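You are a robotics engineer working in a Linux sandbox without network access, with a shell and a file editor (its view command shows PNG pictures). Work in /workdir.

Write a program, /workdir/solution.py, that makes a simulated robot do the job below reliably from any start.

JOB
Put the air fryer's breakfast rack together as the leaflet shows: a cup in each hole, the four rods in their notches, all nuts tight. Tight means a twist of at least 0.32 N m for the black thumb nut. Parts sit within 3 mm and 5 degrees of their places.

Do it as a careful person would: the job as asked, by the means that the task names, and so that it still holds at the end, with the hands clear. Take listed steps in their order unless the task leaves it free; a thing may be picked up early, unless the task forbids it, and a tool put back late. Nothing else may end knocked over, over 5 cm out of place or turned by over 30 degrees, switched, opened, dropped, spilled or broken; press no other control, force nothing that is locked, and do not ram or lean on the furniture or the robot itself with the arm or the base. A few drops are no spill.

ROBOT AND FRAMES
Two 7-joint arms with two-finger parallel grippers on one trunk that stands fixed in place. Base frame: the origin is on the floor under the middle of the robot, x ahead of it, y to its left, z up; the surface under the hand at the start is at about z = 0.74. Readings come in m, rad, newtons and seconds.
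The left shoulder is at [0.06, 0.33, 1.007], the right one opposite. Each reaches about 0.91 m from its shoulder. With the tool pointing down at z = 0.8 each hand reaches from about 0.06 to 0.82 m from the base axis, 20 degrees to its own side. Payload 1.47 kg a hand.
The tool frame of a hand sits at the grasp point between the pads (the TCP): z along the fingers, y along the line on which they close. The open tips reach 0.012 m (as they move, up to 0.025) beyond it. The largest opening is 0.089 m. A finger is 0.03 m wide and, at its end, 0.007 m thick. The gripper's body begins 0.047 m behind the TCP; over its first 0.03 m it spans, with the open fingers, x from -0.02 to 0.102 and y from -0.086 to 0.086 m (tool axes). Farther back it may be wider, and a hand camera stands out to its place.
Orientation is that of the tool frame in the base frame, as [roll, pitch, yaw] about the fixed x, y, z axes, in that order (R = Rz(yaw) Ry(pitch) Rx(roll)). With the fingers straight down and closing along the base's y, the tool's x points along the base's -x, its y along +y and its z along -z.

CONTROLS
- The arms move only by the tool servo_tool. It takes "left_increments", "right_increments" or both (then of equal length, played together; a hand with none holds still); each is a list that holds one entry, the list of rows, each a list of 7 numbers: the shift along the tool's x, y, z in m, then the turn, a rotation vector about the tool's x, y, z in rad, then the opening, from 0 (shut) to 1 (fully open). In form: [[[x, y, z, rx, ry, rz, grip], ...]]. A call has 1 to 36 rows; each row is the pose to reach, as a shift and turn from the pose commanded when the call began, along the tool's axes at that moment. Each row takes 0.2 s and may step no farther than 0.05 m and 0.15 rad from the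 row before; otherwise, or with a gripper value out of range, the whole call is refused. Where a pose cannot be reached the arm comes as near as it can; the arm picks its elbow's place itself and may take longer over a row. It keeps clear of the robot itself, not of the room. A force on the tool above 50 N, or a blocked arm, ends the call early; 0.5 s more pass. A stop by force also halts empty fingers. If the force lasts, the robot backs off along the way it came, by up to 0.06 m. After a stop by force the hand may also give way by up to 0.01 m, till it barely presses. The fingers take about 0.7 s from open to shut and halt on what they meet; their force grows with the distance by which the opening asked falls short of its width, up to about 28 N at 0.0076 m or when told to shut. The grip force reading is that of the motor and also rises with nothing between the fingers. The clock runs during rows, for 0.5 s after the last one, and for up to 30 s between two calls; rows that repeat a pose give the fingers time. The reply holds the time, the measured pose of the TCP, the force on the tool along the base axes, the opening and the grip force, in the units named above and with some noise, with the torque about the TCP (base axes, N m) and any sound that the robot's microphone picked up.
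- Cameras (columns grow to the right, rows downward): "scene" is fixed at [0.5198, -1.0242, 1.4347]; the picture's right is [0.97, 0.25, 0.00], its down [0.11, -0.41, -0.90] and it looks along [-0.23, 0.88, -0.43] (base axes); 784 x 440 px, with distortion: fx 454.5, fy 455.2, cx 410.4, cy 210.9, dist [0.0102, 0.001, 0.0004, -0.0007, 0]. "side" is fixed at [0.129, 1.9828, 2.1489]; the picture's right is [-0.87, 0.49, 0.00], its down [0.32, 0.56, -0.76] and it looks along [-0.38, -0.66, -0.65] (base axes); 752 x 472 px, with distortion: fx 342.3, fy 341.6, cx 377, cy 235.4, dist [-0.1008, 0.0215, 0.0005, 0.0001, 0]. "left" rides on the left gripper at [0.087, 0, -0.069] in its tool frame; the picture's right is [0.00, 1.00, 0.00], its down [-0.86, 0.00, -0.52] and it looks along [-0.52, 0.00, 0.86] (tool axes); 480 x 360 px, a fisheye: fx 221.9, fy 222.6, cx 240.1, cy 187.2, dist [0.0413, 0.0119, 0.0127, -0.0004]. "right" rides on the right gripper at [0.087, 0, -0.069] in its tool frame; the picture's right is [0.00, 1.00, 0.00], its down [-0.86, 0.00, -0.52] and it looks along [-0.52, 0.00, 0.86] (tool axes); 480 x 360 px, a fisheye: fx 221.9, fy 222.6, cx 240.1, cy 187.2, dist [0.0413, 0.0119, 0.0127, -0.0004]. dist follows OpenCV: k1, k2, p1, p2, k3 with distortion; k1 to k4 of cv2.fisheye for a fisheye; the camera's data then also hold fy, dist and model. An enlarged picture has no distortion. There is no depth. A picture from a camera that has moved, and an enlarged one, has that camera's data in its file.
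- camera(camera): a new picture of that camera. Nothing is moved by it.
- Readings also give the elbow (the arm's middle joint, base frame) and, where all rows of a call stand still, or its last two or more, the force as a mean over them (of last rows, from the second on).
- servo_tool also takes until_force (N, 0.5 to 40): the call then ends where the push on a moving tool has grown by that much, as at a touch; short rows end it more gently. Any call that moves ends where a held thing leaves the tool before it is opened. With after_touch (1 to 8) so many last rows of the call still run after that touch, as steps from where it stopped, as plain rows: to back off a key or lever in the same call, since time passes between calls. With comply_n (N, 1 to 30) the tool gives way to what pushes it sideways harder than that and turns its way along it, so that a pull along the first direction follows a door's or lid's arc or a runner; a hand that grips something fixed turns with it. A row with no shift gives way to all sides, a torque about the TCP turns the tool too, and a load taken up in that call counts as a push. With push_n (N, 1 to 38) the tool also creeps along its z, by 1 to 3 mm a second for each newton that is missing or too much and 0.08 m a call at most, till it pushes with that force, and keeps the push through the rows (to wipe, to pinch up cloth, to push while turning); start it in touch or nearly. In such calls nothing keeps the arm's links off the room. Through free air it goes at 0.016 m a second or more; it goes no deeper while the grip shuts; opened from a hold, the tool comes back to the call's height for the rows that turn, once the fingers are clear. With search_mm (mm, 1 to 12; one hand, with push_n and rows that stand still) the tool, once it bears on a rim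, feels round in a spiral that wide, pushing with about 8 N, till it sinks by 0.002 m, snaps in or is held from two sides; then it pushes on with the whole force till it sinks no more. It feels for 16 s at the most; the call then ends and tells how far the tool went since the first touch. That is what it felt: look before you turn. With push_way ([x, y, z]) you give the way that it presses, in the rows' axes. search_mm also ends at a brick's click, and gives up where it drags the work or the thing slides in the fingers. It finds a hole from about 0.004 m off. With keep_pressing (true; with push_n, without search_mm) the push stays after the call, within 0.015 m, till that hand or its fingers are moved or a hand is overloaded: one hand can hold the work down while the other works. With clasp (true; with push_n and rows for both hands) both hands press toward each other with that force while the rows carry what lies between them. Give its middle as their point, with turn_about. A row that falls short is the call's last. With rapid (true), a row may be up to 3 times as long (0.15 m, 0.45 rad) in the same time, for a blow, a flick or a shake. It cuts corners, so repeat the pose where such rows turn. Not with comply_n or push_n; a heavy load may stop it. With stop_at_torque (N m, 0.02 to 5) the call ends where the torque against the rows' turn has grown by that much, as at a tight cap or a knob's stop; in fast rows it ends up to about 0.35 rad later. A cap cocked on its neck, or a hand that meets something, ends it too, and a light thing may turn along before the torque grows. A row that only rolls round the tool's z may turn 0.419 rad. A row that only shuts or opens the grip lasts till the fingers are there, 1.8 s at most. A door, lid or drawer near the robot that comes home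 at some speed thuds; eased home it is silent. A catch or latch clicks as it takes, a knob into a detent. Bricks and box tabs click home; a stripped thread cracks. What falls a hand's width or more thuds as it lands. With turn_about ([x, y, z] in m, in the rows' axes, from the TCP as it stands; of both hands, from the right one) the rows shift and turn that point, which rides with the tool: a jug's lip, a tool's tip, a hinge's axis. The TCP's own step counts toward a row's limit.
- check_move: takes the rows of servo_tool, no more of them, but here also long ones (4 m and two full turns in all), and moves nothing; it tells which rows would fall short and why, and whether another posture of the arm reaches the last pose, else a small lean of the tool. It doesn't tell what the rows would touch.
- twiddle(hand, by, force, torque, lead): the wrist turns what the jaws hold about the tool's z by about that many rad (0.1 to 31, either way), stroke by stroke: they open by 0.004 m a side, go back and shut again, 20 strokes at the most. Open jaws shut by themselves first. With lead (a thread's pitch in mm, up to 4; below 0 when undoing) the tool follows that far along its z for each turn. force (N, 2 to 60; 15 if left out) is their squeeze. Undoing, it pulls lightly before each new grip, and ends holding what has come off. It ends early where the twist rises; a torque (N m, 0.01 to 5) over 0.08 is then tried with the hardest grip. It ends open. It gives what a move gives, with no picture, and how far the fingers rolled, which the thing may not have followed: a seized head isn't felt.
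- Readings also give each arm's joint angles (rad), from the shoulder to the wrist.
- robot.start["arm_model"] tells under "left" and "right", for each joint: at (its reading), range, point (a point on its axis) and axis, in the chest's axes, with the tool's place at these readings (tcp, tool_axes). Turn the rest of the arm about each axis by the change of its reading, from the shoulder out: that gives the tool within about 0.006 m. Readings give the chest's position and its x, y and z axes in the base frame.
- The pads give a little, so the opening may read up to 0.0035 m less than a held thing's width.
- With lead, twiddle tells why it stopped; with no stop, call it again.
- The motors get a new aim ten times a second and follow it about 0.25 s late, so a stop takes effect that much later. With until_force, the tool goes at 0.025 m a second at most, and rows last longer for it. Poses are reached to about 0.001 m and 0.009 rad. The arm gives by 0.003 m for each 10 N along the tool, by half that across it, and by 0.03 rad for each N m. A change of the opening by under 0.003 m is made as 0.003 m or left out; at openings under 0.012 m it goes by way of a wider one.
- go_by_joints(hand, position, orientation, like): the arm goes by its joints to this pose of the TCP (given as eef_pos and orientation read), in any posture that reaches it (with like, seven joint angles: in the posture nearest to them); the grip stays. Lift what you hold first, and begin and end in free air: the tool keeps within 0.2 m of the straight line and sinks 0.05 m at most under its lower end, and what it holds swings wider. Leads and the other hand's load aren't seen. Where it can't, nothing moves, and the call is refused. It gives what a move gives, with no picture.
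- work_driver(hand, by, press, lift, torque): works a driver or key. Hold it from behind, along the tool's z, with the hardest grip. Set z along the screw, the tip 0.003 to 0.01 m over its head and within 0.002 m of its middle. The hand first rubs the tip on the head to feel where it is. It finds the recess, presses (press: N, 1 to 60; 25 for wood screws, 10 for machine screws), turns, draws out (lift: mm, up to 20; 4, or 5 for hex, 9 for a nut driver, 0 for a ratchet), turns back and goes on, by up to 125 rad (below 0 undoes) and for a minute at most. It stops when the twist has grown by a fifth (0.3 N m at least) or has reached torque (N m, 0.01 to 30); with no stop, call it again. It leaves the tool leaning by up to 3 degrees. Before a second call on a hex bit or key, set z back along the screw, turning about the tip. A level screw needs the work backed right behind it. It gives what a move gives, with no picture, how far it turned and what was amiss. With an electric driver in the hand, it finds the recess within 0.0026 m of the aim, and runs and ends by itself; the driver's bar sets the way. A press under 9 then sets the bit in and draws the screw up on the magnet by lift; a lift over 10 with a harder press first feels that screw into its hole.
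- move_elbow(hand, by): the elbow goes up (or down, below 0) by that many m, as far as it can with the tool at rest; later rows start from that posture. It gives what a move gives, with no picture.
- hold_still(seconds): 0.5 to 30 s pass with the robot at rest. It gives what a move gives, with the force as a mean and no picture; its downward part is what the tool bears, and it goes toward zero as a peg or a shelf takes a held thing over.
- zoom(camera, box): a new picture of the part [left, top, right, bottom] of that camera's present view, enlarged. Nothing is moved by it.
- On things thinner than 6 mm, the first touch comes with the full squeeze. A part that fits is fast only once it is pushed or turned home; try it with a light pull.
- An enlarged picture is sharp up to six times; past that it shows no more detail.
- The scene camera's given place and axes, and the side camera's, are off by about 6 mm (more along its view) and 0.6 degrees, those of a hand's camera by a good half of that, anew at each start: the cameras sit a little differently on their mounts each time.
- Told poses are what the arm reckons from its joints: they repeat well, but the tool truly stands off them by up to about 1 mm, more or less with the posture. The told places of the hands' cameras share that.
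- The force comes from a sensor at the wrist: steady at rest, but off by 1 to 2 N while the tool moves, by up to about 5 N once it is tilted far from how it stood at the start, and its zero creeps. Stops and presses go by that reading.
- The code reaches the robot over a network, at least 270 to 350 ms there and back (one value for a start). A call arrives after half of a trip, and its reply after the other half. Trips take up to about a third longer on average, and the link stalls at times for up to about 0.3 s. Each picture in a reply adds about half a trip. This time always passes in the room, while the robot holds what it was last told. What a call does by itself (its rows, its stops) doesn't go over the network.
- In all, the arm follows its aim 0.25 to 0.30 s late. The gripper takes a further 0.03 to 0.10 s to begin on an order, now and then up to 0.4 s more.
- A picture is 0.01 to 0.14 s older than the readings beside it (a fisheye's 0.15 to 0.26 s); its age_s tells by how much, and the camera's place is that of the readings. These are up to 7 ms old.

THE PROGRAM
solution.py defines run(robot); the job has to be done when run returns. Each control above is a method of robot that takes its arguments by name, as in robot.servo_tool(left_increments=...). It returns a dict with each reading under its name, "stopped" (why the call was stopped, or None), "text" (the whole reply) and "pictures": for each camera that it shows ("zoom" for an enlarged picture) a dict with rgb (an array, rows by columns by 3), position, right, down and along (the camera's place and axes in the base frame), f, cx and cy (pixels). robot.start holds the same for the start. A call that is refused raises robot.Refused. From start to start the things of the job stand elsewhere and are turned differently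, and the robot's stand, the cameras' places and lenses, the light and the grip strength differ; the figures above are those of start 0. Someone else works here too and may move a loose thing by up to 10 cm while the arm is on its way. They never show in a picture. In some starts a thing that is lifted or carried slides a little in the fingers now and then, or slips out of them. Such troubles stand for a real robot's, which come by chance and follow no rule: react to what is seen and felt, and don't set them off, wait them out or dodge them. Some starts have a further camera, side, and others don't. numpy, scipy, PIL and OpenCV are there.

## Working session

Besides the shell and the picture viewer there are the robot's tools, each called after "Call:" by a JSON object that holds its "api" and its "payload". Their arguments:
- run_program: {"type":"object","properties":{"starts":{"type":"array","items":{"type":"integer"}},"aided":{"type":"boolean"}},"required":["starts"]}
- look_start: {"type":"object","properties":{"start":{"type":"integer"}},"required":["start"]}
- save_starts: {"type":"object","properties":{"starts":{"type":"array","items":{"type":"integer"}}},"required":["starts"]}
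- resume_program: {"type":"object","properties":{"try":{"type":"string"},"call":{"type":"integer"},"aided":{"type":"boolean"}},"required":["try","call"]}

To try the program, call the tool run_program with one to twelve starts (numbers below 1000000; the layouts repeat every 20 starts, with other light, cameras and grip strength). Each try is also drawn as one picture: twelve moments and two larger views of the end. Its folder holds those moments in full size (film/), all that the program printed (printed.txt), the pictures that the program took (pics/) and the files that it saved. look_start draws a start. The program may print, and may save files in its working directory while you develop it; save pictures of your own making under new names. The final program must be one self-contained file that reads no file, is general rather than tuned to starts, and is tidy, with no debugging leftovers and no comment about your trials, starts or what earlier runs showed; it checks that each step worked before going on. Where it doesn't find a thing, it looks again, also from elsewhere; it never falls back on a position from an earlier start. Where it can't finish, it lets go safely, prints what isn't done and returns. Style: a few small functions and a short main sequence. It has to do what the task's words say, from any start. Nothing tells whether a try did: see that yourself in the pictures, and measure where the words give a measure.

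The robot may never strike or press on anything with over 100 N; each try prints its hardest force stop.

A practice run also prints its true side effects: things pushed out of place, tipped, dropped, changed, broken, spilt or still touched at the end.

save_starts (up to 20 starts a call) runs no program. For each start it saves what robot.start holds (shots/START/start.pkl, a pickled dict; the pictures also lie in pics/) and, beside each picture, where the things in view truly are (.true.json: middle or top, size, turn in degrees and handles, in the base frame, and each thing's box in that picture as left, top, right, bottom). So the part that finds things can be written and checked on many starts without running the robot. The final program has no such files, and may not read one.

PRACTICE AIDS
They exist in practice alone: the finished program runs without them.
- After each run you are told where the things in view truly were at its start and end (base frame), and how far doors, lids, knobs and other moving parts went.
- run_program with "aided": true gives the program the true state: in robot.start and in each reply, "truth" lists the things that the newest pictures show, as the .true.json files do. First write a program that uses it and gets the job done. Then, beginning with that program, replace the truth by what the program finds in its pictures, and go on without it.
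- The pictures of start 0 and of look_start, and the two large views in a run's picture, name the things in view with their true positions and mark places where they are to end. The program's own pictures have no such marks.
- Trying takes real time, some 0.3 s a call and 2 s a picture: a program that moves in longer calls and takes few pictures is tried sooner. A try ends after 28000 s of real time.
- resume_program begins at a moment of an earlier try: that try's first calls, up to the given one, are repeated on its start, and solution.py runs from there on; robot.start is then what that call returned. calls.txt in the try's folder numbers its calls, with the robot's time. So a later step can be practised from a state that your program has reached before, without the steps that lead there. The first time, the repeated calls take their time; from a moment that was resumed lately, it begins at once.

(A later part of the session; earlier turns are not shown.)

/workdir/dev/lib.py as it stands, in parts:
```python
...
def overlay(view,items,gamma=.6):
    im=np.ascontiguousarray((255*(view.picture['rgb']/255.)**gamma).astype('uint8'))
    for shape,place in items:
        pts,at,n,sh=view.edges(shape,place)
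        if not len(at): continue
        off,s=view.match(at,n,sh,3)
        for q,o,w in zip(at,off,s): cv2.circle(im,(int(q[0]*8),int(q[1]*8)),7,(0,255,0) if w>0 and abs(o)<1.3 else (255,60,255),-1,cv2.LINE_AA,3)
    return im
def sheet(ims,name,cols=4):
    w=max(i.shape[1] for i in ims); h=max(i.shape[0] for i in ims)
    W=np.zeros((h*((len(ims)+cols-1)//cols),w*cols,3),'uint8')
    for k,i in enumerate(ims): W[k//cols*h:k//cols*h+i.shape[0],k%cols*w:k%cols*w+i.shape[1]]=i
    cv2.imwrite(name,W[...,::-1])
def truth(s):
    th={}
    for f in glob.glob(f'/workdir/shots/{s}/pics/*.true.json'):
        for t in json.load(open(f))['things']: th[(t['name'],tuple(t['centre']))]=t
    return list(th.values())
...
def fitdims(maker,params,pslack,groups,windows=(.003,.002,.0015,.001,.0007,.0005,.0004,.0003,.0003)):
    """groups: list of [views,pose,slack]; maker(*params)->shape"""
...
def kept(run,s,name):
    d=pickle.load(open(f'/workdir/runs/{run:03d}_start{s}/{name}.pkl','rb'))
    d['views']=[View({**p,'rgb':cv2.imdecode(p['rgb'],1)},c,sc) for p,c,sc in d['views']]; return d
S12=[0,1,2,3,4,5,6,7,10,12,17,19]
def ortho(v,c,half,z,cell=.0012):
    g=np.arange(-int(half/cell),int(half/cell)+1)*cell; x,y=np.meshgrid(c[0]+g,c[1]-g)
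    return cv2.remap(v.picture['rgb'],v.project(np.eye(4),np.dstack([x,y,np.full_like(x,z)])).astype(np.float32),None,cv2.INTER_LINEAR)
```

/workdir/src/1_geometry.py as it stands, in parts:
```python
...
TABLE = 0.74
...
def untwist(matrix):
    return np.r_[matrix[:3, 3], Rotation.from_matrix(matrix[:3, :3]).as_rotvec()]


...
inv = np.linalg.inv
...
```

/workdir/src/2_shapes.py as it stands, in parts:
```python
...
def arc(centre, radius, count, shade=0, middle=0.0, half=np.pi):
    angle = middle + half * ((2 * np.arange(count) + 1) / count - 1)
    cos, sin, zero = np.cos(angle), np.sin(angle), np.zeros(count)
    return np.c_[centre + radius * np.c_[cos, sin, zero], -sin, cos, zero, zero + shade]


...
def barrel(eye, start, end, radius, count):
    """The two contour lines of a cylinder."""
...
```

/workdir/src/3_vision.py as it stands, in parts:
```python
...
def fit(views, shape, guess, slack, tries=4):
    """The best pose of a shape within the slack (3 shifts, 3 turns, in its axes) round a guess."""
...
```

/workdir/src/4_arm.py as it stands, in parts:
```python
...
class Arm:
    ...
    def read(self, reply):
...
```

```bash
cd /workdir; cat src/5_parts.py src/6_steps.py
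```

```text
# ---------------------------------------------------------------- parts

def redness(image):
    return cv2.blur(((image[..., 0] > 1.6 * image[..., 1] + 4) * 1.0).astype(np.float32), (21, 21))


def darkness(image):
    grey = cv2.blur(image.max(axis=2), (9, 9))
    return np.clip(2.5 * (1 - grey / (cv2.dilate(grey, np.ones((31, 31))) + 1)), 0, 1) * (1 - redness(image))


@dataclass
class Kind:
    name: str
    side: str        # the hand that handles it
    shape: Callable
    blocks: list     # the boxes with which it hides other things
    level: float     # the height of its origin where it lies ready
    below: float     # from its origin down to its bottom
    width: float     # between the fingers
    room: float      # the jaws' opening round it before it is gripped
    depth: float     # how far the fingertips go below its origin
    entry: float     # the height on the rack at which its bottom meets what takes it
    peek: tuple      # from there to where the camera sees its place past it
    round: bool = False
    paint: Callable = None
    pinch: float = 0.009  # how far the jaws are told to close past its width


PLATE = Kind("cup plate", "left", plate_edges,
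             [block((-0.103, 0.103), span, (-0.002, -0.0001)) for span in ((-0.071, -0.049), (-0.015, 0.015), (0.049, 0.071))]
             + [block(span, (-0.07, 0.07), (-0.002, -0.0001)) for span in ((-0.103, -0.071), (-0.037, -0.017), (0.017, 0.037), (0.071, 0.103))]
             + [block((-0.02, 0.02), (-0.005, 0.005), (0, 0.02))],
             0.017, 0.002, 0.012, 0.030, -0.003, POST_TOP, (0.064, 0, 0.07))
CUP = Kind("egg cup", "left", cup_edges, [block((-0.021, 0.021), (-0.021, 0.021), (-0.03, 0))],
           0.034, 0.030, 0.042, 0.058, 0.009, PLATE_TOP, (0, 0, 0.10), True, redness, 0.008)
FRAME = Kind("side frame", "right", frame_edges,
             [block((x - 0.007, x + 0.007), (-0.007, 0.007), (-0.062, 0)) for x in (POST_Y, -POST_Y)]
             + [block((-0.06, 0.06), (-0.002, 0.002), (-0.038, 0))],
             0.066, 0.062, 0.003, 0.022, 0.022, POST_TOP, (-0.03, 0.028, 0.02))
ROD = Kind("sausage rod", "right", rod_edges, [block((-0.099, 0.099), (-0.006, 0.006), (-0.006, 0.006))],
           0.017, 0.006, 0.012, 0.026, 0.004, FRAME_TOP - 0.003, (-0.02, 0, 0.06))
KEEPER = Kind("keeper bar", "right", keeper_edges, [block((-0.07, 0.07), (-0.008, 0.008), (-0.008, 0))],
              0.019, 0.008, 0.016, 0.032, 0.0055, POST_TOP, (-0.045, 0.03, 0.04))
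NUT = Kind("thumb nut", "right", nut_edges, [block((-0.012, 0.012), (-0.012, 0.012), (-0.014, 0))],
           0.016, 0.014, 0.023, 0.036, 0.008, POST_TOP, (-0.04, 0, 0.02), True, darkness)

# ---------------------------------------------------------------- finding things

TRAVEL = TABLE + 0.21  # a hand at this height carries any part clear of everything on the table
YAWS = np.radians(np.arange(0, 180, 2))


def raised(hand, height=TRAVEL):
    hand = hand.copy()
    hand[2, 3] = max(hand[2, 3], height)
    return hand


def travel(arm, target, height=TRAVEL):
    """Goes up, across and down."""
    target = arm.reachable(target)
    stopped = arm.aim[2, 3] < height - 0.002 and arm.go(arm.reachable(raised(arm.aim, height)))
    stopped = stopped or arm.swing(arm.reachable(raised(target, height)))
    stopped = stopped or arm.go(target, rest=1)
    if stopped:
        raise Trouble(stopped)


def park(arm):
    travel(arm, pose(0.36, 0.48 * arm.sign, 1.02))


def survey(arm, middle, height=0.98):
    """A wide view of the table round a point."""
    travel(arm, easiest(arm, [pose(*middle, height, yaw) @ pose(0.01) for yaw in (np.pi / 2, -np.pi / 2)]))
    return arm.look()


def find_tray(arm):
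    for y in (0.37, 0.27, 0.47) if arm.side == "left" else (-0.2, -0.3, -0.1):
        view = survey(arm, (0.46, y), 1.06)
        hits = scan(view, tray_edges, 0.008, (0.48, y), 0.16, np.radians(np.arange(-30, 30, 1.5)))[:3]
        fits = [fit([view], tray_edges, place, (0.006, 0.006, 0.015, 0, 0, 0.03), 2) for _, place in hits]
        place, share = max(fits, key=lambda found: found[1], default=(None, 0))
        note("tray", place[:3, 3], np.degrees(heading(place)), [(round(float(h[0]), 2), round(float(f[1]), 2)) for h, f in zip(hits, fits)])
        if share > 0.5:
            return pose(*place[:2, 3], TABLE, heading(place))
    raise Trouble(f"the {arm.side} tray is not to be seen")


class Rack:
    """The base, where it was last seen, and the parts on it."""

    def __init__(self):
        self.pose, self.parts = None, []

    def screens(self):
        return [(self.pose @ place, kind.blocks) for kind, place in self.parts]

    def corners(self):
        return apply(self.pose, [(1.16 * x, 1.23 * y, 0.012) for x, y in POSTS] + [(x, y, POST_TOP) for x, y in POSTS])

    def post(self, x, y):
        return apply(self.pose, [(x, y, POST_TOP), (x, y, 0.085 if len(self.parts) > 7 else 0.02)])


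def find_base(arm, rack, between):
    for middle in between + np.array([(0, 0), (0.06, 0.07), (-0.06, -0.07)]):
        view = survey(arm, middle, 1.04)
        fits = [fit([view], rim_edges, place, (0.006, 0.006, 0.015, 0, 0, 0.04), 2)
                for _, place in scan(view, rim_edges, 0.0123, middle, 0.22, YAWS)[:3] for place in [place @ pose(z=-0.0123)]]
        place, share = max(fits, key=lambda found: found[1], default=(None, 0))
        if share > 0.7:
            rack.pose = pose(*place[:2, 3], TABLE, heading(place))
            return
    raise Trouble("the rack's base is not to be seen")


def calibrate(arm, rack):
    """Finds how the hand camera truly sits, from views of the bare base from several sides."""
    views = []
    for turn, aside in ((0, 0.06), (0, -0.06), (1.9, 0), (-1.9, 0)):
        travel(arm, pose(*rack.pose[:2, 3], TRAVEL, arm.bearing(rack.pose) + turn) @ pose(-0.005, aside))
        views.append(arm.zoom(rack.corners(), 0.02, rack.screens()))
    marks = np.array([(x, y, z) for x, y in POSTS for z in (0.01, POST_TOP)])

    def gaps(unknown):
        base = apply(rack.pose @ pose(*unknown[6:8], 0, unknown[8]), marks)
        return np.ravel([apply(view.camera @ twist(unknown[:6]) @ inv(view.camera) @ place, marks) - base
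                         for view, (place, _) in zip(views, fits)])

    for rough in (True, False):
        guesses = [fit([view], rim_edges, rack.pose, (0.016, 0.016, 0.016, 0.01, 0.01, 0.04))[0] if rough else rack.pose
                   for view in views]
        fits = [fit([view], base_edges, guess, (0.003, 0.003, 0.004, 0.02, 0.02, 0.01) if rough else
                    (0.001, 0.001, 0.001, 0.006, 0.006, 0.004)) for view, guess in zip(views, guesses)]
        answer = least_squares(gaps, np.zeros(9), loss="soft_l1", f_scale=0.0003)
        rack.pose = rack.pose @ pose(*answer.x[6:8], 0, answer.x[8])
        arm.mount = arm.mount @ twist(answer.x[:6])
        for view in views:
            view.camera = view.camera @ twist(answer.x[:6])
    note("calibrated", arm.side, untwist(inv(arm.told_mount) @ arm.mount) * 1e3, "rms", np.std(answer.fun) * 1e3, [f[1] for f in fits])
    if min(share for _, share in fits) < 0.55 or np.std(answer.fun) > 0.0006:
        raise Trouble("the views of the base don't agree")


def candidates(arm, rack, kind, middle):
    """The likely places of loose parts of a kind, the best first."""
    view = survey(arm, middle)
    found = []
    for score, place in scan(view, kind.shape, kind.level, middle, 0.24, [0] if kind.round else YAWS, kind.paint)[:8]:
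        if (abs(apply(inv(rack.pose), place[:3, 3])[:2]) > (0.11, 0.08)).any():
            place, share = fit([view], kind.shape, place, (0.004, 0.003, 0.004, 0, 0, 0 if kind.round else 0.03), 2)
            found.append((score * share, place, score, share))
    found.sort(key=lambda hit: -hit[0])
    note(kind.name, "candidates", [(np.round(p[:2, 3], 3).tolist(), round(float(a), 2), round(float(b), 2)) for _, p, a, b in found[:5]])
    return [place for score, place, *_ in found if score > 0.5 * found[0][0]]


def extent(kind, place):
    corners = np.array(kind.blocks).reshape(-1, 3)
    low, high = corners.min(axis=0), corners.max(axis=0)
    return apply(place, [(x, y, z) for x in (low[0], high[0]) for y in (low[1], high[1]) for z in (low[2], high[2])])


def views_of(arm, kind, place, margin, screens=()):
    """Enlarged views of a part: one of each half where it is long."""
    corners = extent(kind, place)
    if kind.round:
        return [arm.zoom(corners, margin, screens)]
    middles = (corners[:4] + corners[4:]) / 2
    return [arm.zoom(np.vstack([half, middles]), margin, screens) for half in (corners[:4], corners[4:])]


def inspect(arm, kind, place):
    """Measures a loose part from close by."""
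    travel(arm, place @ pose(-0.02, 0, 0.035 + max(0.065, 0.11 - kind.level)), TABLE + 0.15)
    views = views_of(arm, kind, place, 0.008)
    place, share = fit(views, kind.shape, place, (0.004, 0.004, 0.005, 0, 0, 0 if kind.round else 0.03))
    note(kind.name, "seen at", place[:3, 3] * 1e3, np.degrees(heading(place)).round(1), round(share, 2))
    return place if share > 0.5 else None


# ---------------------------------------------------------------- picking and placing

def easiest(arm, places):
    return min(places, key=lambda place: abs(arm.turn(place)))


def facing(arm, kind, place, others):
    """The part's pose, turned within its symmetry to suit the wrist and to keep the fingers off others."""
    if not kind.round:
        return easiest(arm, [place, place @ pose(yaw=np.pi)])

    def cost(option):
        near = [abs(apply(inv(option), other[:3, 3])[:2]) for other in others if apart(other, place) > 0.01]
        room = [np.linalg.norm(np.maximum(spot - (0.015, kind.room / 2 + 0.013), 0)) - kind.width / 2 for spot in near]
        return abs(arm.turn(option)) * 0.002 - min(room + [0.008])

    return min((pose(*place[:3, 3], arm.bearing(place) + turn) for turn in np.arange(-1.6, 1.7, 0.2)), key=cost)


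def nominal_grip(kind):
    return pose(z=kind.depth - tip_reach(kind.width))


def holds(arm, kind):
    return kind is CUP or (abs(arm.gap - kind.width + 0.001) < 0.004 and arm.gap > 0.0005)


def pick(arm, rack, kind):
    """Takes a loose part of this kind."""
    arm.opening = MAX_GAP
    places = candidates(arm, rack, kind, arm.tray[:2, 3] - (0, 0.1 * (kind is NUT)))
    for place in places:
        place = inspect(arm, kind, facing(arm, kind, place, places))
        if place is None:
            continue
        hand = place @ inv(nominal_grip(kind))
        arm.opening = kind.room
        arm.go(hand @ pose(z=0.06), step=0.03)
        arm.arrive(hand @ pose(z=kind.depth + 0.008 + 0.02 * (kind is PLATE)), 0.001)
        if arm.go(hand, until_force=5, step=0.005):
            raise Trouble(f"the fingers met something on the way to the {kind.name}")
        arm.jaws(kind.width - kind.pinch)
        note("gripped", arm.gap, arm.squeeze, arm.force, untwist(inv(hand) @ arm.pose) * 1e3)
        if not holds(arm, kind):
            raise Trouble(f"the fingers missed the {kind.name}")
        grip = inv(arm.pose) @ place
        if arm.go(arm.aim @ pose(z=0.015), step=0.005):
            raise Trouble(f"the {kind.name} didn't come up")
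        return grip
    raise Trouble(f"no loose {kind.name} is to be seen")


def measure_grip(arm, kind, grip):
    """How the held part sits in the hand."""
    views = views_of(arm, kind, arm.pose @ grip, 0.006)
    shape = squashed(kind.shape, (arm.gap + 0.001) / 0.044) if kind is CUP else kind.shape
    place, share = fit(views, shape, arm.pose @ grip, (0.005, 0.001, 0.004, 0.015, 0.08, 0 if kind.round else 0.015))
    note("grip", untwist(inv(nominal_grip(kind)) @ inv(arm.pose) @ place) * 1e3, round(share, 2), arm.gap)
    return inv(arm.pose) @ place


def measure_rack(arm, rack, held=(), posts=()):
    screens = rack.screens() + list(held)
    views = [arm.zoom(rack.corners(), 0.012, screens)] + [arm.zoom(rack.post(*post), 0.008, screens) for post in posts]
    place, share = fit(views, base_edges, rack.pose, (0.003, 0.003, 0.0006, 0, 0, 0.02))
    note("rack", untwist(inv(rack.pose) @ place) * 1e3, round(share, 2))
    rack.pose = place


def draw_near(arm, rack):
    """Slides the rack, by what the hand holds, to the near end of the lane between the trays."""
    left, right = (other.tray for other in rack.arms)
    lane = pose(*(left[:3, 3] + right[:3, 3]) / 2, heading(right))
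    hold = inv(rack.pose) @ arm.aim @ pose(z=0.001)
    turned = min((lane, lane @ pose(yaw=np.pi)), key=lambda place: abs(wrap(heading(place) - heading(rack.pose))))
    near = pose(*apply(right, (-0.06, TRAY[1] + 0.115, 0)), heading(turned))
    start = arm.pose
    stopped = arm.go(*(place @ hold for place in (pose(*lane[:3, 3], heading(rack.pose)), turned, near)), step=0.006, until_force=15)
    note("drawn", untwist(inv(start) @ arm.pose) * 1e3, arm.force, arm.torque, stopped)
    rack.pose = arm.pose @ inv(start) @ rack.pose
    rack.pose = pose(*rack.pose[:2, 3], TABLE, heading(rack.pose))


def place_part(arm, rack, kind, grip, seat):
    """Sets the held part on its seat, a pose in the rack's frame."""
    seat = easiest(arm, [rack.pose @ seat, rack.pose @ seat @ pose(yaw=np.pi)]) if not kind.round else rack.pose @ seat
    seat = inv(rack.pose) @ seat
    rise = kind.entry + kind.below - seat[2, 3]
    travel(arm, rack.pose @ seat @ pose(z=rise) @ pose(*kind.peek) @ inv(grip), TABLE + POST_TOP + 0.012 + kind.below - grip[2, 3])
    grip = measure_grip(arm, kind, grip)
    posts = [post for post in POSTS if np.hypot(*(post - seat[:2, 3])) < 0.065 or kind is PLATE]
    held = [(arm.pose @ grip, kind.blocks)]
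    measure_rack(arm, rack, held, posts)
    target = rack.pose @ seat
    if kind is CUP:
        plate = rack.pose @ rack.parts[0][1]
        screens = rack.screens()[1:] + held
        seen, share = fit([arm.zoom(extent(PLATE, plate), 0.005, screens)], plate_edges, plate, (0.0015, 0.0015, 0.0005, 0, 0, 0.015))
        note("plate", untwist(inv(plate) @ seen) * 1e3, round(share, 2))
        target = seen @ inv(plate) @ target
    over = target @ pose(z=rise + 0.003) @ inv(grip)
    arm.go(raised(over, arm.aim[2, 3]), step=0.02)
    arm.arrive(over)
    note("over", untwist(inv(over) @ arm.pose) * 1e3, arm.force)
    stopped = arm.go(pose(z=-rise - 0.003 - 0.003) @ arm.aim, until_force=5, step=0.004)
    short = untwist(inv(target) @ arm.pose @ grip)
    note("down", short * 1e3, arm.force, arm.torque, stopped and stopped[:70])
    if short[2] > 0.0025:
        raise Trouble(f"the {kind.name} didn't go home")
    if kind is PLATE:
        draw_near(arm, rack)
    arm.jaws(kind.width + 0.005)
    arm.go(arm.aim @ pose(z=0.04), step=0.015)
    rack.parts.append((kind, seat))


STEPS = [(PLATE, pose(z=PLATE_TOP))]
STEPS += [(CUP, pose(x, y, CUP_TOP, np.pi * (x > 0) if x else np.pi / 2)) for x, y in CUP_HOLES]
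STEPS += [(FRAME, pose(x, 0, FRAME_TOP, np.pi / 2)) for x in (POST_X, -POST_X)]
STEPS += [(ROD, pose(0, y, ROD_AXIS)) for y in NOTCHES]
STEPS += [(KEEPER, pose(x, 0, KEEPER_TOP, np.pi / 2)) for x in (POST_X, -POST_X)]


def assemble(arms, rack, first=0):
    left, right = arms["left"], arms["right"]
    for number, (kind, seat) in list(enumerate(STEPS))[first:]:
        checkpoint(number, arms, rack)
        arm = arms[kind.side]
        if kind is CUP:
            if not seat[0, 3]:
                seat = inv(rack.pose) @ easiest(arm, [rack.pose @ seat, rack.pose @ seat @ pose(yaw=np.pi)])
            turn = arm.turn(rack.pose @ seat)
            seat = seat @ pose(yaw=np.clip(turn, -2.9, 2.9) - turn)
        if number == 7:
            park(left)
            calibrate(right, rack)
        place_part(arm, rack, kind, pick(arm, rack, kind), seat)
    checkpoint(15, arms, rack)
    arm = right
    measure_rack(arm, rack)
    grip = pick(arm, rack, NUT)
    travel(arm, pose(0.45, -0.1, 0.96, 0))
    measure_grip(arm, NUT, grip)


def run(robot):
    arms = {side: Arm(robot, side) for side in ("left", "right")}
    left, right, rack = arms["left"], arms["right"], Rack()
    rack.arms = left, right
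    right.tray = find_tray(right)
    park(right)
    left.tray = find_tray(left)
    find_base(left, rack, (left.tray[:2, 3] + right.tray[:2, 3]) / 2)
    calibrate(left, rack)
    assemble(arms, rack)
```

```bash
cd /workdir; cat dev/build.sh dev/res.sh dev/hooks.py dev/lib.py dev/x_data.py dev/mont.py
```

```text
#!/bin/bash
# dev build: sources + hooks (+ extra file)
cd /workdir; (for f in src/[1-9]_*.py; do cat $f; echo; done; [ -n "$1" ] && cat $1; cat dev/hooks.py) > solution.py; python3 -c "import ast;ast.parse(open('solution.py').read())"
#!/bin/bash
# res.sh RUN STEP [extra]: build for a resume; prints the call number
cd /workdir; (echo "def run(robot):"; echo "    arms,rack=restore(robot,$1,$2); assemble(arms,rack,$2)"; [ -n "$3" ] && cat $3) > /tmp/res.py; dev/build.sh /tmp/res.py
python3 -c "
import pickle,glob
f=glob.glob('/workdir/runs/%03d_*/ck$2.pkl'%$1)[0]; print(f.split('/')[3],pickle.load(open(f,'rb'))['calls'])"
import pickle,time,os
np.set_printoptions(precision=2,suppress=True,linewidth=200)
DBG={'calls':0,'clock':0,'n':0,'t0':time.time(),'step':''}
LOG=open('log.txt','w')
def note(*a): print('[%d %.0fs f%d]'%(DBG['calls'],DBG['clock'],DBG['n']),*[str(round(x,4) if isinstance(x,float) else x).replace('np.float64','') for x in a],flush=True,file=LOG)
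def checkpoint(k,arms,rack):
    note('=== step',k,'real %.0f'%(time.time()-DBG['t0'])); DBG['step']=k
    pickle.dump(dict(calls=DBG['calls'],arms={s:{a:b for a,b in arm.__dict__.items() if a!='robot'} for s,arm in arms.items()},rack={a:([(p[0].name,*p[1:]) for p in b] if a=='parts' else b) for a,b in rack.__dict__.items() if a!='arms'}),open(f'ck{k}.pkl','wb'))
class Proxy:
    def __init__(s,r): s._r=r; s.start=r.start; s.Refused=r.Refused
    def __getattr__(s,n):
        f=getattr(s._r,n)
        def g(**k):
            DBG['calls']+=1
            r=f(**k); DBG['clock']=r.get('clock',DBG['clock']); DBG['last']=r
            if r.get('stopped') and 'as much as was asked' not in r['stopped']: note('STOP',n,r['stopped'][:300])
            ex=[l for l in r['text'].split('\n') if n not in('zoom','camera') and not l.startswith(('left','right','chest','clock','head pan','stopped in row'))]
            if ex: note('TEXT',n,ex)
            return r
        return g
def restore(robot,run,k):
    import glob
    d=pickle.load(open(glob.glob(f'/workdir/runs/{run:03d}_*/ck{k}.pkl')[0],'rb')); DBG['calls']=d['calls']
    arms={}
    for s,a in d['arms'].items():
        arms[s]=Arm.__new__(Arm); arms[s].__dict__.update(a); arms[s].robot=robot
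    rack=Rack(); K={k.name:k for k in (PLATE,CUP,FRAME,ROD,KEEPER,NUT)}
    rack.__dict__.update({a:([(K[p[0]],*p[1:]) for p in b] if a=='parts' else b) for a,b in d['rack'].items()})
    rack.arms=tuple(arms.values())
    return arms,rack
_fit=fit
def fit(views,shape,guess,slack,tries=4):
    p,q=_fit(views,shape,guess,slack,tries); DBG['n']+=1
    os.makedirs('fits',exist_ok=True)
    if 'model' not in views[0].picture:
        ims=[]
        for v in views:
            im=np.ascontiguousarray((255*(v.picture['rgb']/255.)**.6).astype('uint8'))
            pts,at,n,sh=v.edges(shape,p)
            if len(at):
                off,s=v.match(at,n,sh,3); near=.8+.00015*v.scale(p,pts)
                for a,o,w in zip(at,off,s): cv2.circle(im,(int(a[0]*8),int(a[1]*8)),7,(0,255,0) if w>0 and abs(o)<near else (255,60,255),-1,cv2.LINE_AA,3)
            cv2.putText(im,'f%d %s %.2f'%(DBG['n'],getattr(shape,'__name__','')[:-6],q),(3,14),0,.5,(255,255,0),1); ims.append(im)
        for k,im in enumerate(ims): cv2.imwrite('fits/%03d_%d.jpg'%(DBG['n'],k),im[...,::-1])
    for v in views:
        if not hasattr(v,'key'):
            DBG['v']=DBG.get('v',0)+1; v.key=DBG['v']
            pickle.dump({**v.picture,'rgb':cv2.imencode('.webp',v.picture['rgb'],[cv2.IMWRITE_WEBP_QUALITY,97])[1]},open('fits/v%d.pkl'%v.key,'wb'))
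    pickle.dump(dict(views=[(v.key,v.camera,v.screens) for v in views],shape=getattr(shape,'__name__',''),guess=guess,slack=slack,pose=p,share=q,step=DBG['step']),open('fits/%03d.pkl'%DBG['n'],'wb'))
    return p,q
_run=run
def run(robot):
    try: _run(Proxy(robot))
    except Trouble as e: note('TROUBLE',e); print('TROUBLE',DBG['step'],e)
    print('real %.0f'%(time.time()-DBG['t0']))
import pickle,glob,sys,time,json
for f in sorted(glob.glob('/workdir/src/[1-3]_*.py')): exec(open(f).read())
np.set_printoptions(precision=2,suppress=True,linewidth=170)
def overlay(view,items,gamma=.6):
    im=np.ascontiguousarray((255*(view.picture['rgb']/255.)**gamma).astype('uint8'))
    for shape,place in items:
        pts,at,n,sh=view.edges(shape,place)
        if not len(at): continue
        off,s=view.match(at,n,sh,3)
        for q,o,w in zip(at,off,s): cv2.circle(im,(int(q[0]*8),int(q[1]*8)),7,(0,255,0) if w>0 and abs(o)<1.3 else (255,60,255),-1,cv2.LINE_AA,3)
    return im
def sheet(ims,name,cols=4):
    w=max(i.shape[1] for i in ims); h=max(i.shape[0] for i in ims)
    W=np.zeros((h*((len(ims)+cols-1)//cols),w*cols,3),'uint8')
    for k,i in enumerate(ims): W[k//cols*h:k//cols*h+i.shape[0],k%cols*w:k%cols*w+i.shape[1]]=i
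    cv2.imwrite(name,W[...,::-1])
def truth(s):
    th={}
    for f in glob.glob(f'/workdir/shots/{s}/pics/*.true.json'):
        for t in json.load(open(f))['things']: th[(t['name'],tuple(t['centre']))]=t
    return list(th.values())
def loadfit(run,n):
    d=glob.glob(f'/workdir/runs/{run:03d}_*/fits')[0] if isinstance(run,int) else run+'/fits'
    f=pickle.load(open(f'{d}/{n:03d}.pkl','rb')); vs=[]
    for key,cam,scr in f['views']:
        p=pickle.load(open(f'{d}/v{key}.pkl','rb')); p['rgb']=cv2.imdecode(p['rgb'],1); vs.append(View(p,cam,scr))
    f['views']=vs; return f
def fitdims(maker,params,pslack,groups,windows=(.003,.002,.0015,.001,.0007,.0005,.0004,.0003,.0003)):
    """groups: list of [views,pose,slack]; maker(*params)->shape"""
    params=np.array(params,float); p0=params.copy(); pslack=np.array(pslack,float); n=len(params); pri=[g[1].copy() for g in groups]
    for w in windows:
        A=[];b=[];W=[];S=[]
        for gi,(views,place,slack) in enumerate(groups):
            for v in views:
                eye=apply(inv(place),v.camera[:3,3]); E=maker(*params)(eye)
                at=v.project(place,E[:,:3]); t=v.project(place,E[:,:3]+1e-5*E[:,3:6])-at; nm=t[:,::-1]*(-1,1)/(np.linalg.norm(t,axis=1,keepdims=True)+1e-12)
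                ok=((at>3)&(at<v.size-4)).all(1)&~v.hidden(apply(place,E[:,:3]))
                J=np.zeros((len(E),n+6*len(groups)))
                for k in range(n):
                    E2=maker(*(params+1e-6*np.eye(n)[k]))(eye)
                    if len(E2)==len(E): J[:,k]=((v.project(place,E2[:,:3])-at)*nm).sum(1)/1e-6*pslack[k]
                for k in range(6): J[:,n+6*gi+k]=((v.project(place@twist(1e-5*np.eye(6)[k]),E[:,:3])-at)*nm).sum(1)/1e-5*max(slack[k],1e-7)
                reach=np.clip(w*v.scale(place,E[ok,:3]),2.5,25); off,s=v.match(at[ok],nm[ok],E[ok,6],reach)
                A.append(J[ok]);b.append(off);W.append(s);S.append(np.full(len(s),max(.6,reach/4)))
        A=np.vstack(A);b,W,S=map(np.concatenate,(b,W,S)); x=np.zeros(A.shape[1])
        st=np.concatenate([(params-p0)/pslack]+[untwist(inv(p)@g[1])/np.maximum(g[2],1e-7) for p,g in zip(pri,groups)])
        for _ in range(6):
            ww=.15*W/S**2/(1+((b-A@x)/S)**2); x=np.linalg.solve(A.T*ww@A+np.eye(len(x)),A.T*ww@b-st)
        params+=x[:n]*pslack
        for gi,g in enumerate(groups): g[1]=g[1]@twist(x[n+6*gi:n+6*gi+6]*np.array(g[2]))
    print('share',np.mean((W>0)&(abs(b-A@x)<1.3)))
    return params
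def kept(run,s,name):
    d=pickle.load(open(f'/workdir/runs/{run:03d}_start{s}/{name}.pkl','rb'))
    d['views']=[View({**p,'rgb':cv2.imdecode(p['rgb'],1)},c,sc) for p,c,sc in d['views']]; return d
S12=[0,1,2,3,4,5,6,7,10,12,17,19]
def ortho(v,c,half,z,cell=.0012):
    g=np.arange(-int(half/cell),int(half/cell)+1)*cell; x,y=np.meshgrid(c[0]+g,c[1]-g)
    return cv2.remap(v.picture['rgb'],v.project(np.eye(4),np.dstack([x,y,np.full_like(x,z)])).astype(np.float32),None,cv2.INTER_LINEAR)
def keep(name,views,**k):
    pickle.dump(dict(views=[({**v.picture,'rgb':cv2.imencode('.webp',v.picture['rgb'],[cv2.IMWRITE_WEBP_QUALITY,97])[1]},v.camera,v.screens) for v in views],**k),open(name+'.pkl','wb'))
def run(robot):
    import json,glob,os
    s=int(os.getcwd().split('start')[-1]); T={}
    for f in glob.glob(f'/workdir/shots/{s}/pics/*.true.json'):
        for t in json.load(open(f))['things']: T[(t['name'],tuple(t['centre']))]=t
    arms = {side: Arm(robot, side) for side in ("left", "right")}
    left, right, rack = arms["left"], arms["right"], Rack()
    right.tray = find_tray(right); park(right)
    left.tray = find_tray(left)
    find_base(left, rack, (left.tray[:2, 3] + right.tray[:2, 3]) / 2)
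    calibrate(left, rack)
    keep('s_left',[survey(left,left.tray[:2,3])]); park(left)
    calibrate(right, rack)
    keep('s_mat',[survey(right,right.tray[:2,3])],tray=right.tray)
    for kind,dz in ((ROD,-.001),(KEEPER,.003),(FRAME,.031)):
        t=[t for t in T.values() if t['name']==kind.name][s%2]
        place=easiest(right,[pose(*t['centre'][:2],t['centre'][2]+dz,np.radians(t['yaw'])+np.pi/2*(kind is ROD)+k) for k in (0,np.pi)])
        keep('z_'+kind.name.split()[-1],views_of(right,kind,place,.012),place=place)
    v=survey(right,right.tray[:2,3]-(0,.12)); keep('s_nuts',[v])
    hits=scan(v,nut_edges,.016,right.tray[:2,3]-(0,.12),.2,[0],darkness)
    for k,(sc,place) in enumerate(hits[:2]):
        keep('z_nut%d'%k,views_of(right,NUT,place,.012),place=place)
    place=pose(*hits[0][1][:3,3],right.bearing(hits[0][1]))
    travel(right, place @ pose(-0.02+.03*(s%3), 0, 0.11), TABLE + 0.15)
    keep('i_nut',views_of(right,NUT,place,.012),place=place)
import sys,glob
from PIL import Image,ImageDraw
import numpy as np
# usage: mont.py out cols [opts g=gamma r=180 s=scale] files
out=sys.argv[1]; n=int(sys.argv[2]); opts=dict(a.split('=') for a in sys.argv[3:] if '=' in a); fs=[a for a in sys.argv[3:] if '=' not in a]
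ims=[]
for f in fs:
    im=Image.open(f).convert('RGB')
    if 'g' in opts: im=Image.fromarray((255*(np.array(im)/255.)**float(opts['g'])).astype('uint8'))
    if 'r' in opts: im=im.rotate(int(opts['r']))
    if 's' in opts: s=float(opts['s']); im=im.resize((int(im.width*s),int(im.height*s)),Image.LANCZOS)
    ImageDraw.Draw(im).text((3,3),f.split('/')[-1][:-4],fill=(255,255,0)); ims.append(im)
w=max(i.width for i in ims);h=max(i.height for i in ims)
W=Image.new('RGB',(w*n,h*((len(ims)+n-1)//n)))
for i,im in enumerate(ims): W.paste(im,((i%n)*w,(i//n)*h))
W.save(out)
```

```bash
cd /workdir; ls start0/pics; cat start0/pics/000_right.true.json | head -60; ls runs; cat > /tmp/a.py <<'E'
exec(open('/workdir/dev/lib.py').read())
ims=[]
for s in S12[:6]:
    d=kept(15,s,'s_mat'); v=d['views'][0]
    o=ortho(v,d['tray'][:2,3],.2,TABLE+.017,.0008)
    ims.append((255*(o/255.)**.7).astype('uint8'))
sheet(ims,'/tmp/m.png',3)
E
python3 /tmp/a.py
```

```text
000_left.json
000_left.png
000_right.json
000_right.png
000_scene.json
000_scene.png
000_side.json
000_side.png
002_start0
003_start0
004_start0
005_start0
006_start0
006_start5
007_start0
008_start0
009_start0
010_start0
011_start0
012_start6
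013_start6
014_start6
015_start0
015_start1
015_start10
015_start12
015_start17
015_start19
015_start2
015_start3
015_start4
015_start5
015_start6
015_start7cat: start0/pics/000_right.true.json: No such file or directory
```

View /tmp/m.png

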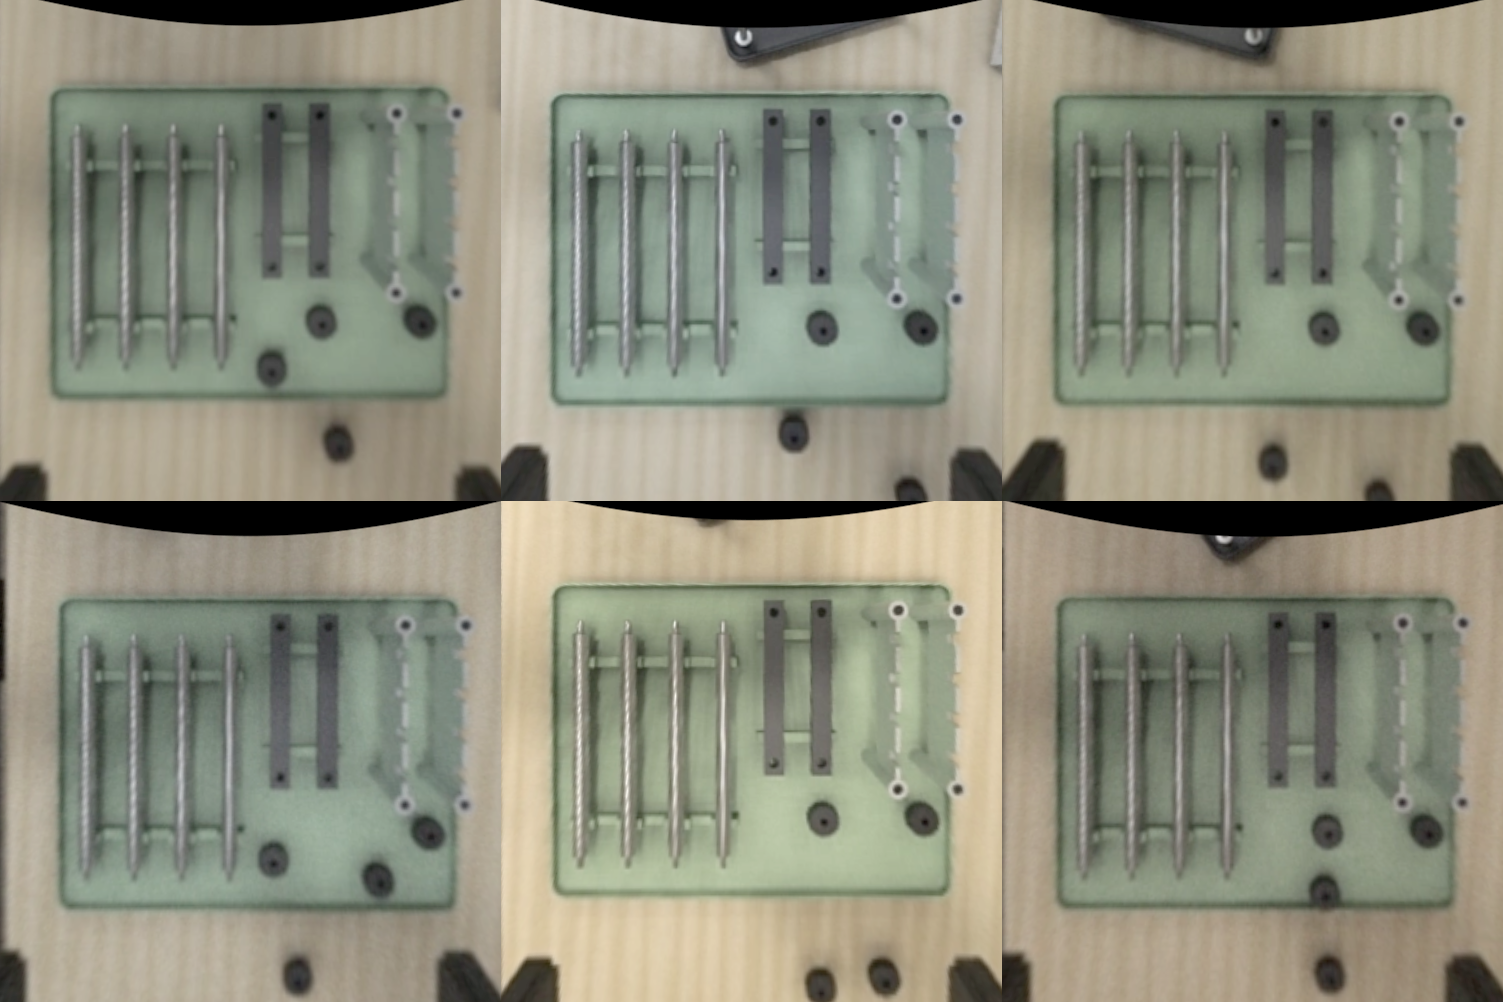

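```bash
cd /workdir; cat > /tmp/a.py <<'E'
exec(open('/workdir/dev/lib.py').read())
ims=[]
for s in S12[:6]:
    d=kept(15,s,'z_rod'); vs=d['views']
    p,q=fit(vs,rod_edges,d['place'],(.005,.003,.004,0,0,.03))
    print(s,untwist(inv(d['place'])@p)*1e3,q, p[2,3]-TABLE, vs[0].picture['rgb'].shape)
    ims+= [overlay(v,[(rod_edges,p)] if k else []) for k,v in enumerate(vs)]
sheet(ims,'/tmp/m.png',4)
E
python3 /tmp/a.py
```

```text
0 [-0.18  0.1  -1.65 -0.   -0.    1.38] 0.9111111111111111 0.015347188191788819 (480, 480, 3)
1 [-0.17  1.98 -0.9  -0.   -0.    0.84] 0.917910447761194 0.016104668060150207 (480, 480, 3)
2 [-0.24  0.06 -2.17 -0.   -0.   -1.04] 0.9626865671641791 0.014832912195962278 (480, 480, 3)
3 [ 0.28 -0.48 -0.9  -0.   -0.   -0.84] 0.8432835820895522 0.016104970494025483 (480, 480, 3)
4 [ 0.65 -0.36 -1.77 -0.   -0.    0.9 ] 0.9407407407407408 0.015225544327008622 (480, 480, 3)
5 [-1.14  1.59 -0.96 -0.   -0.    1.26] 0.8656716417910447 0.01604396945293529 (480, 480, 3)
```

View /tmp/m.png

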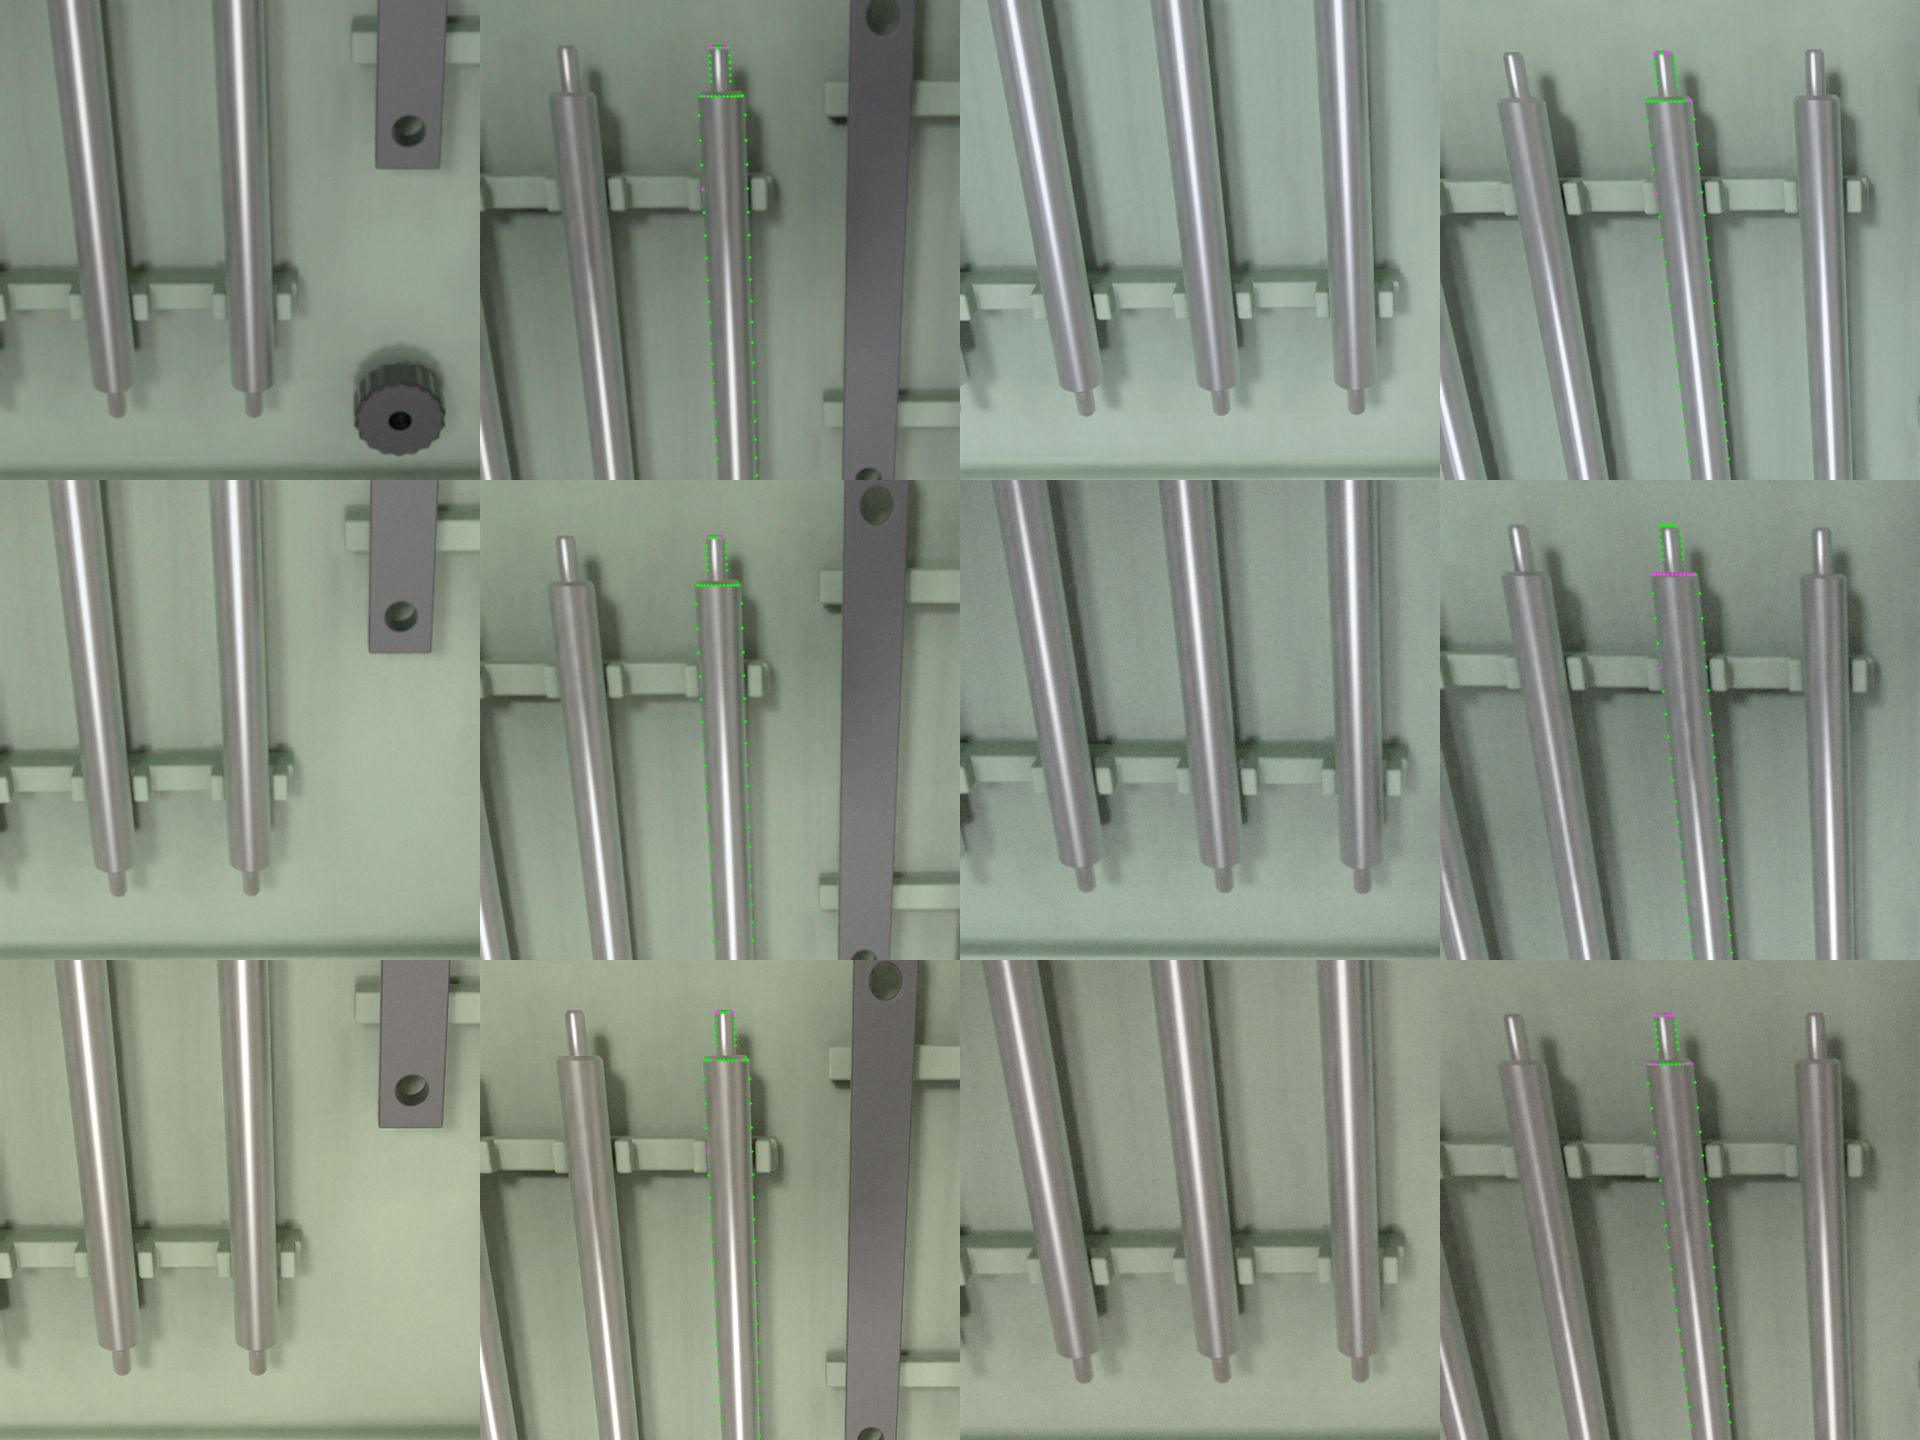

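```bash
cd /workdir; cat > /tmp/a.py <<'E'
exec(open('/workdir/dev/lib.py').read())
for t in truth(0):
    if t['name']!='egg cup': print({k:v for k,v in t.items() if k!='box'})
def mk(R,L,r,l):
    def f(eye):
        edges = [barrel(eye, (-L+.002, 0, 0), (L-.002, 0, 0), R, 30)]
        toward = np.arctan2(eye[1], eye[2])
        for s in (1, -1):
            edges.append(barrel(eye, (s * 0.091, 0, 0), (s * 0.097, 0, 0), r, 5))
            for x, radius, count in ((L, R-.0003, 14), (l, r-.0003, 8)):
                edges.append(arc((0, 0, s * x), radius, count, 0, toward, 1.2)[:, [2, 1, 0, 5, 4, 3, 6]])
        return np.vstack(edges)
    return f
for s in S12:
    d=kept(15,s,'z_rod'); vs=d['views']
    p,q=fit(vs,rod_edges,d['place'],(.005,.003,.004,0,0,.03))
    p[2,3]=TABLE+.018
    print(s,d['place'][2,3],fitdims(mk,[.006,.0885,.0025,.099],[.001]*4,[[vs,p,(.003,.003,0,0,0,.01)]])*1e3)
E
python3 /tmp/a.py
```

```text
{'name': 'rack base', 'centre': [0.475, 0.138, 0.79], 'size': [0.218, 0.152, 0.1], 'yaw': 177.0, 'tilt': 0, 'foot_top_z': [0.74, 0.84]}
{'name': 'cup plate', 'centre': [0.55, 0.415, 0.766], 'size': [0.204, 0.14, 0.022], 'yaw': -90.0, 'tilt': 0, 'foot_top_z': [0.755, 0.777]}
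{'name': 'side frame', 'centre': [0.613, -0.11, 0.775], 'size': [0.133, 0.013, 0.062], 'yaw': -90.0, 'tilt': 0, 'foot_top_z': [0.744, 0.806]}
{'name': 'keeper bar', 'centre': [0.531, -0.11, 0.756], 'size': [0.14, 0.016, 0.008], 'yaw': -90.0, 'tilt': 0, 'foot_top_z': [0.752, 0.76]}
{'name': 'side frame', 'centre': [0.573, -0.11, 0.775], 'size': [0.133, 0.013, 0.062], 'yaw': -90.0, 'tilt': 0, 'foot_top_z': [0.744, 0.806]}
{'name': 'keeper bar', 'centre': [0.493, -0.11, 0.756], 'size': [0.14, 0.016, 0.008], 'yaw': -90.0, 'tilt': 0, 'foot_top_z': [0.752, 0.76]}
{'name': 'sausage rod', 'centre': [0.452, -0.155, 0.758], 'size': [0.012, 0.012, 0.198], 'yaw': 0.0, 'tilt': 90, 'foot_top_z': [0.751, 0.765]}
{'name': 'sausage rod', 'centre': [0.414, -0.155, 0.758], 'size': [0.012, 0.012, 0.198], 'yaw': 0.0, 'tilt': 90, 'foot_top_z': [0.751, 0.765]}
{'name': 'sausage rod', 'centre': [0.376, -0.155, 0.758], 'size': [0.012, 0.012, 0.198], 'yaw': 0.0, 'tilt': 90, 'foot_top_z': [0.751, 0.765]}
{'name': 'sausage rod', 'centre': [0.338, -0.155, 0.758], 'size': [0.012, 0.012, 0.198], 'yaw': 0.0, 'tilt': 90, 'foot_top_z': [0.751, 0.765]}
share 0.9558823529411765
0 0.757 [ 5.94 88.42  2.46 98.43]
share 0.9552238805970149
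1 0.757 [ 6.01 88.    2.4  98.84]
share 0.9477611940298507
2 0.757 [ 5.94 88.33  2.43 98.37]
share 0.9328358208955224
3 0.757 [ 6.   88.32  2.47 98.38]
share 0.9852941176470589
4 0.757 [ 5.94 88.42  2.45 98.42]
share 0.9552238805970149
5 0.757 [ 6.   88.54  2.45 98.64]
share 0.9626865671641791
6 0.757 [ 5.97 88.59  2.46 98.62]
share 0.9552238805970149
7 0.757 [ 5.99 88.63  2.45 98.72]
share 0.9111111111111111
10 0.757 [ 5.59 88.73  2.31 98.76]
share 0.9632352941176471
12 0.757 [ 5.96 88.66  2.44 98.74]
share 0.9632352941176471
17 0.757 [ 6.   88.66  2.49 98.65]
share 0.8880597014925373
19 0.757 [ 6.   87.91  2.41 98.82]
```

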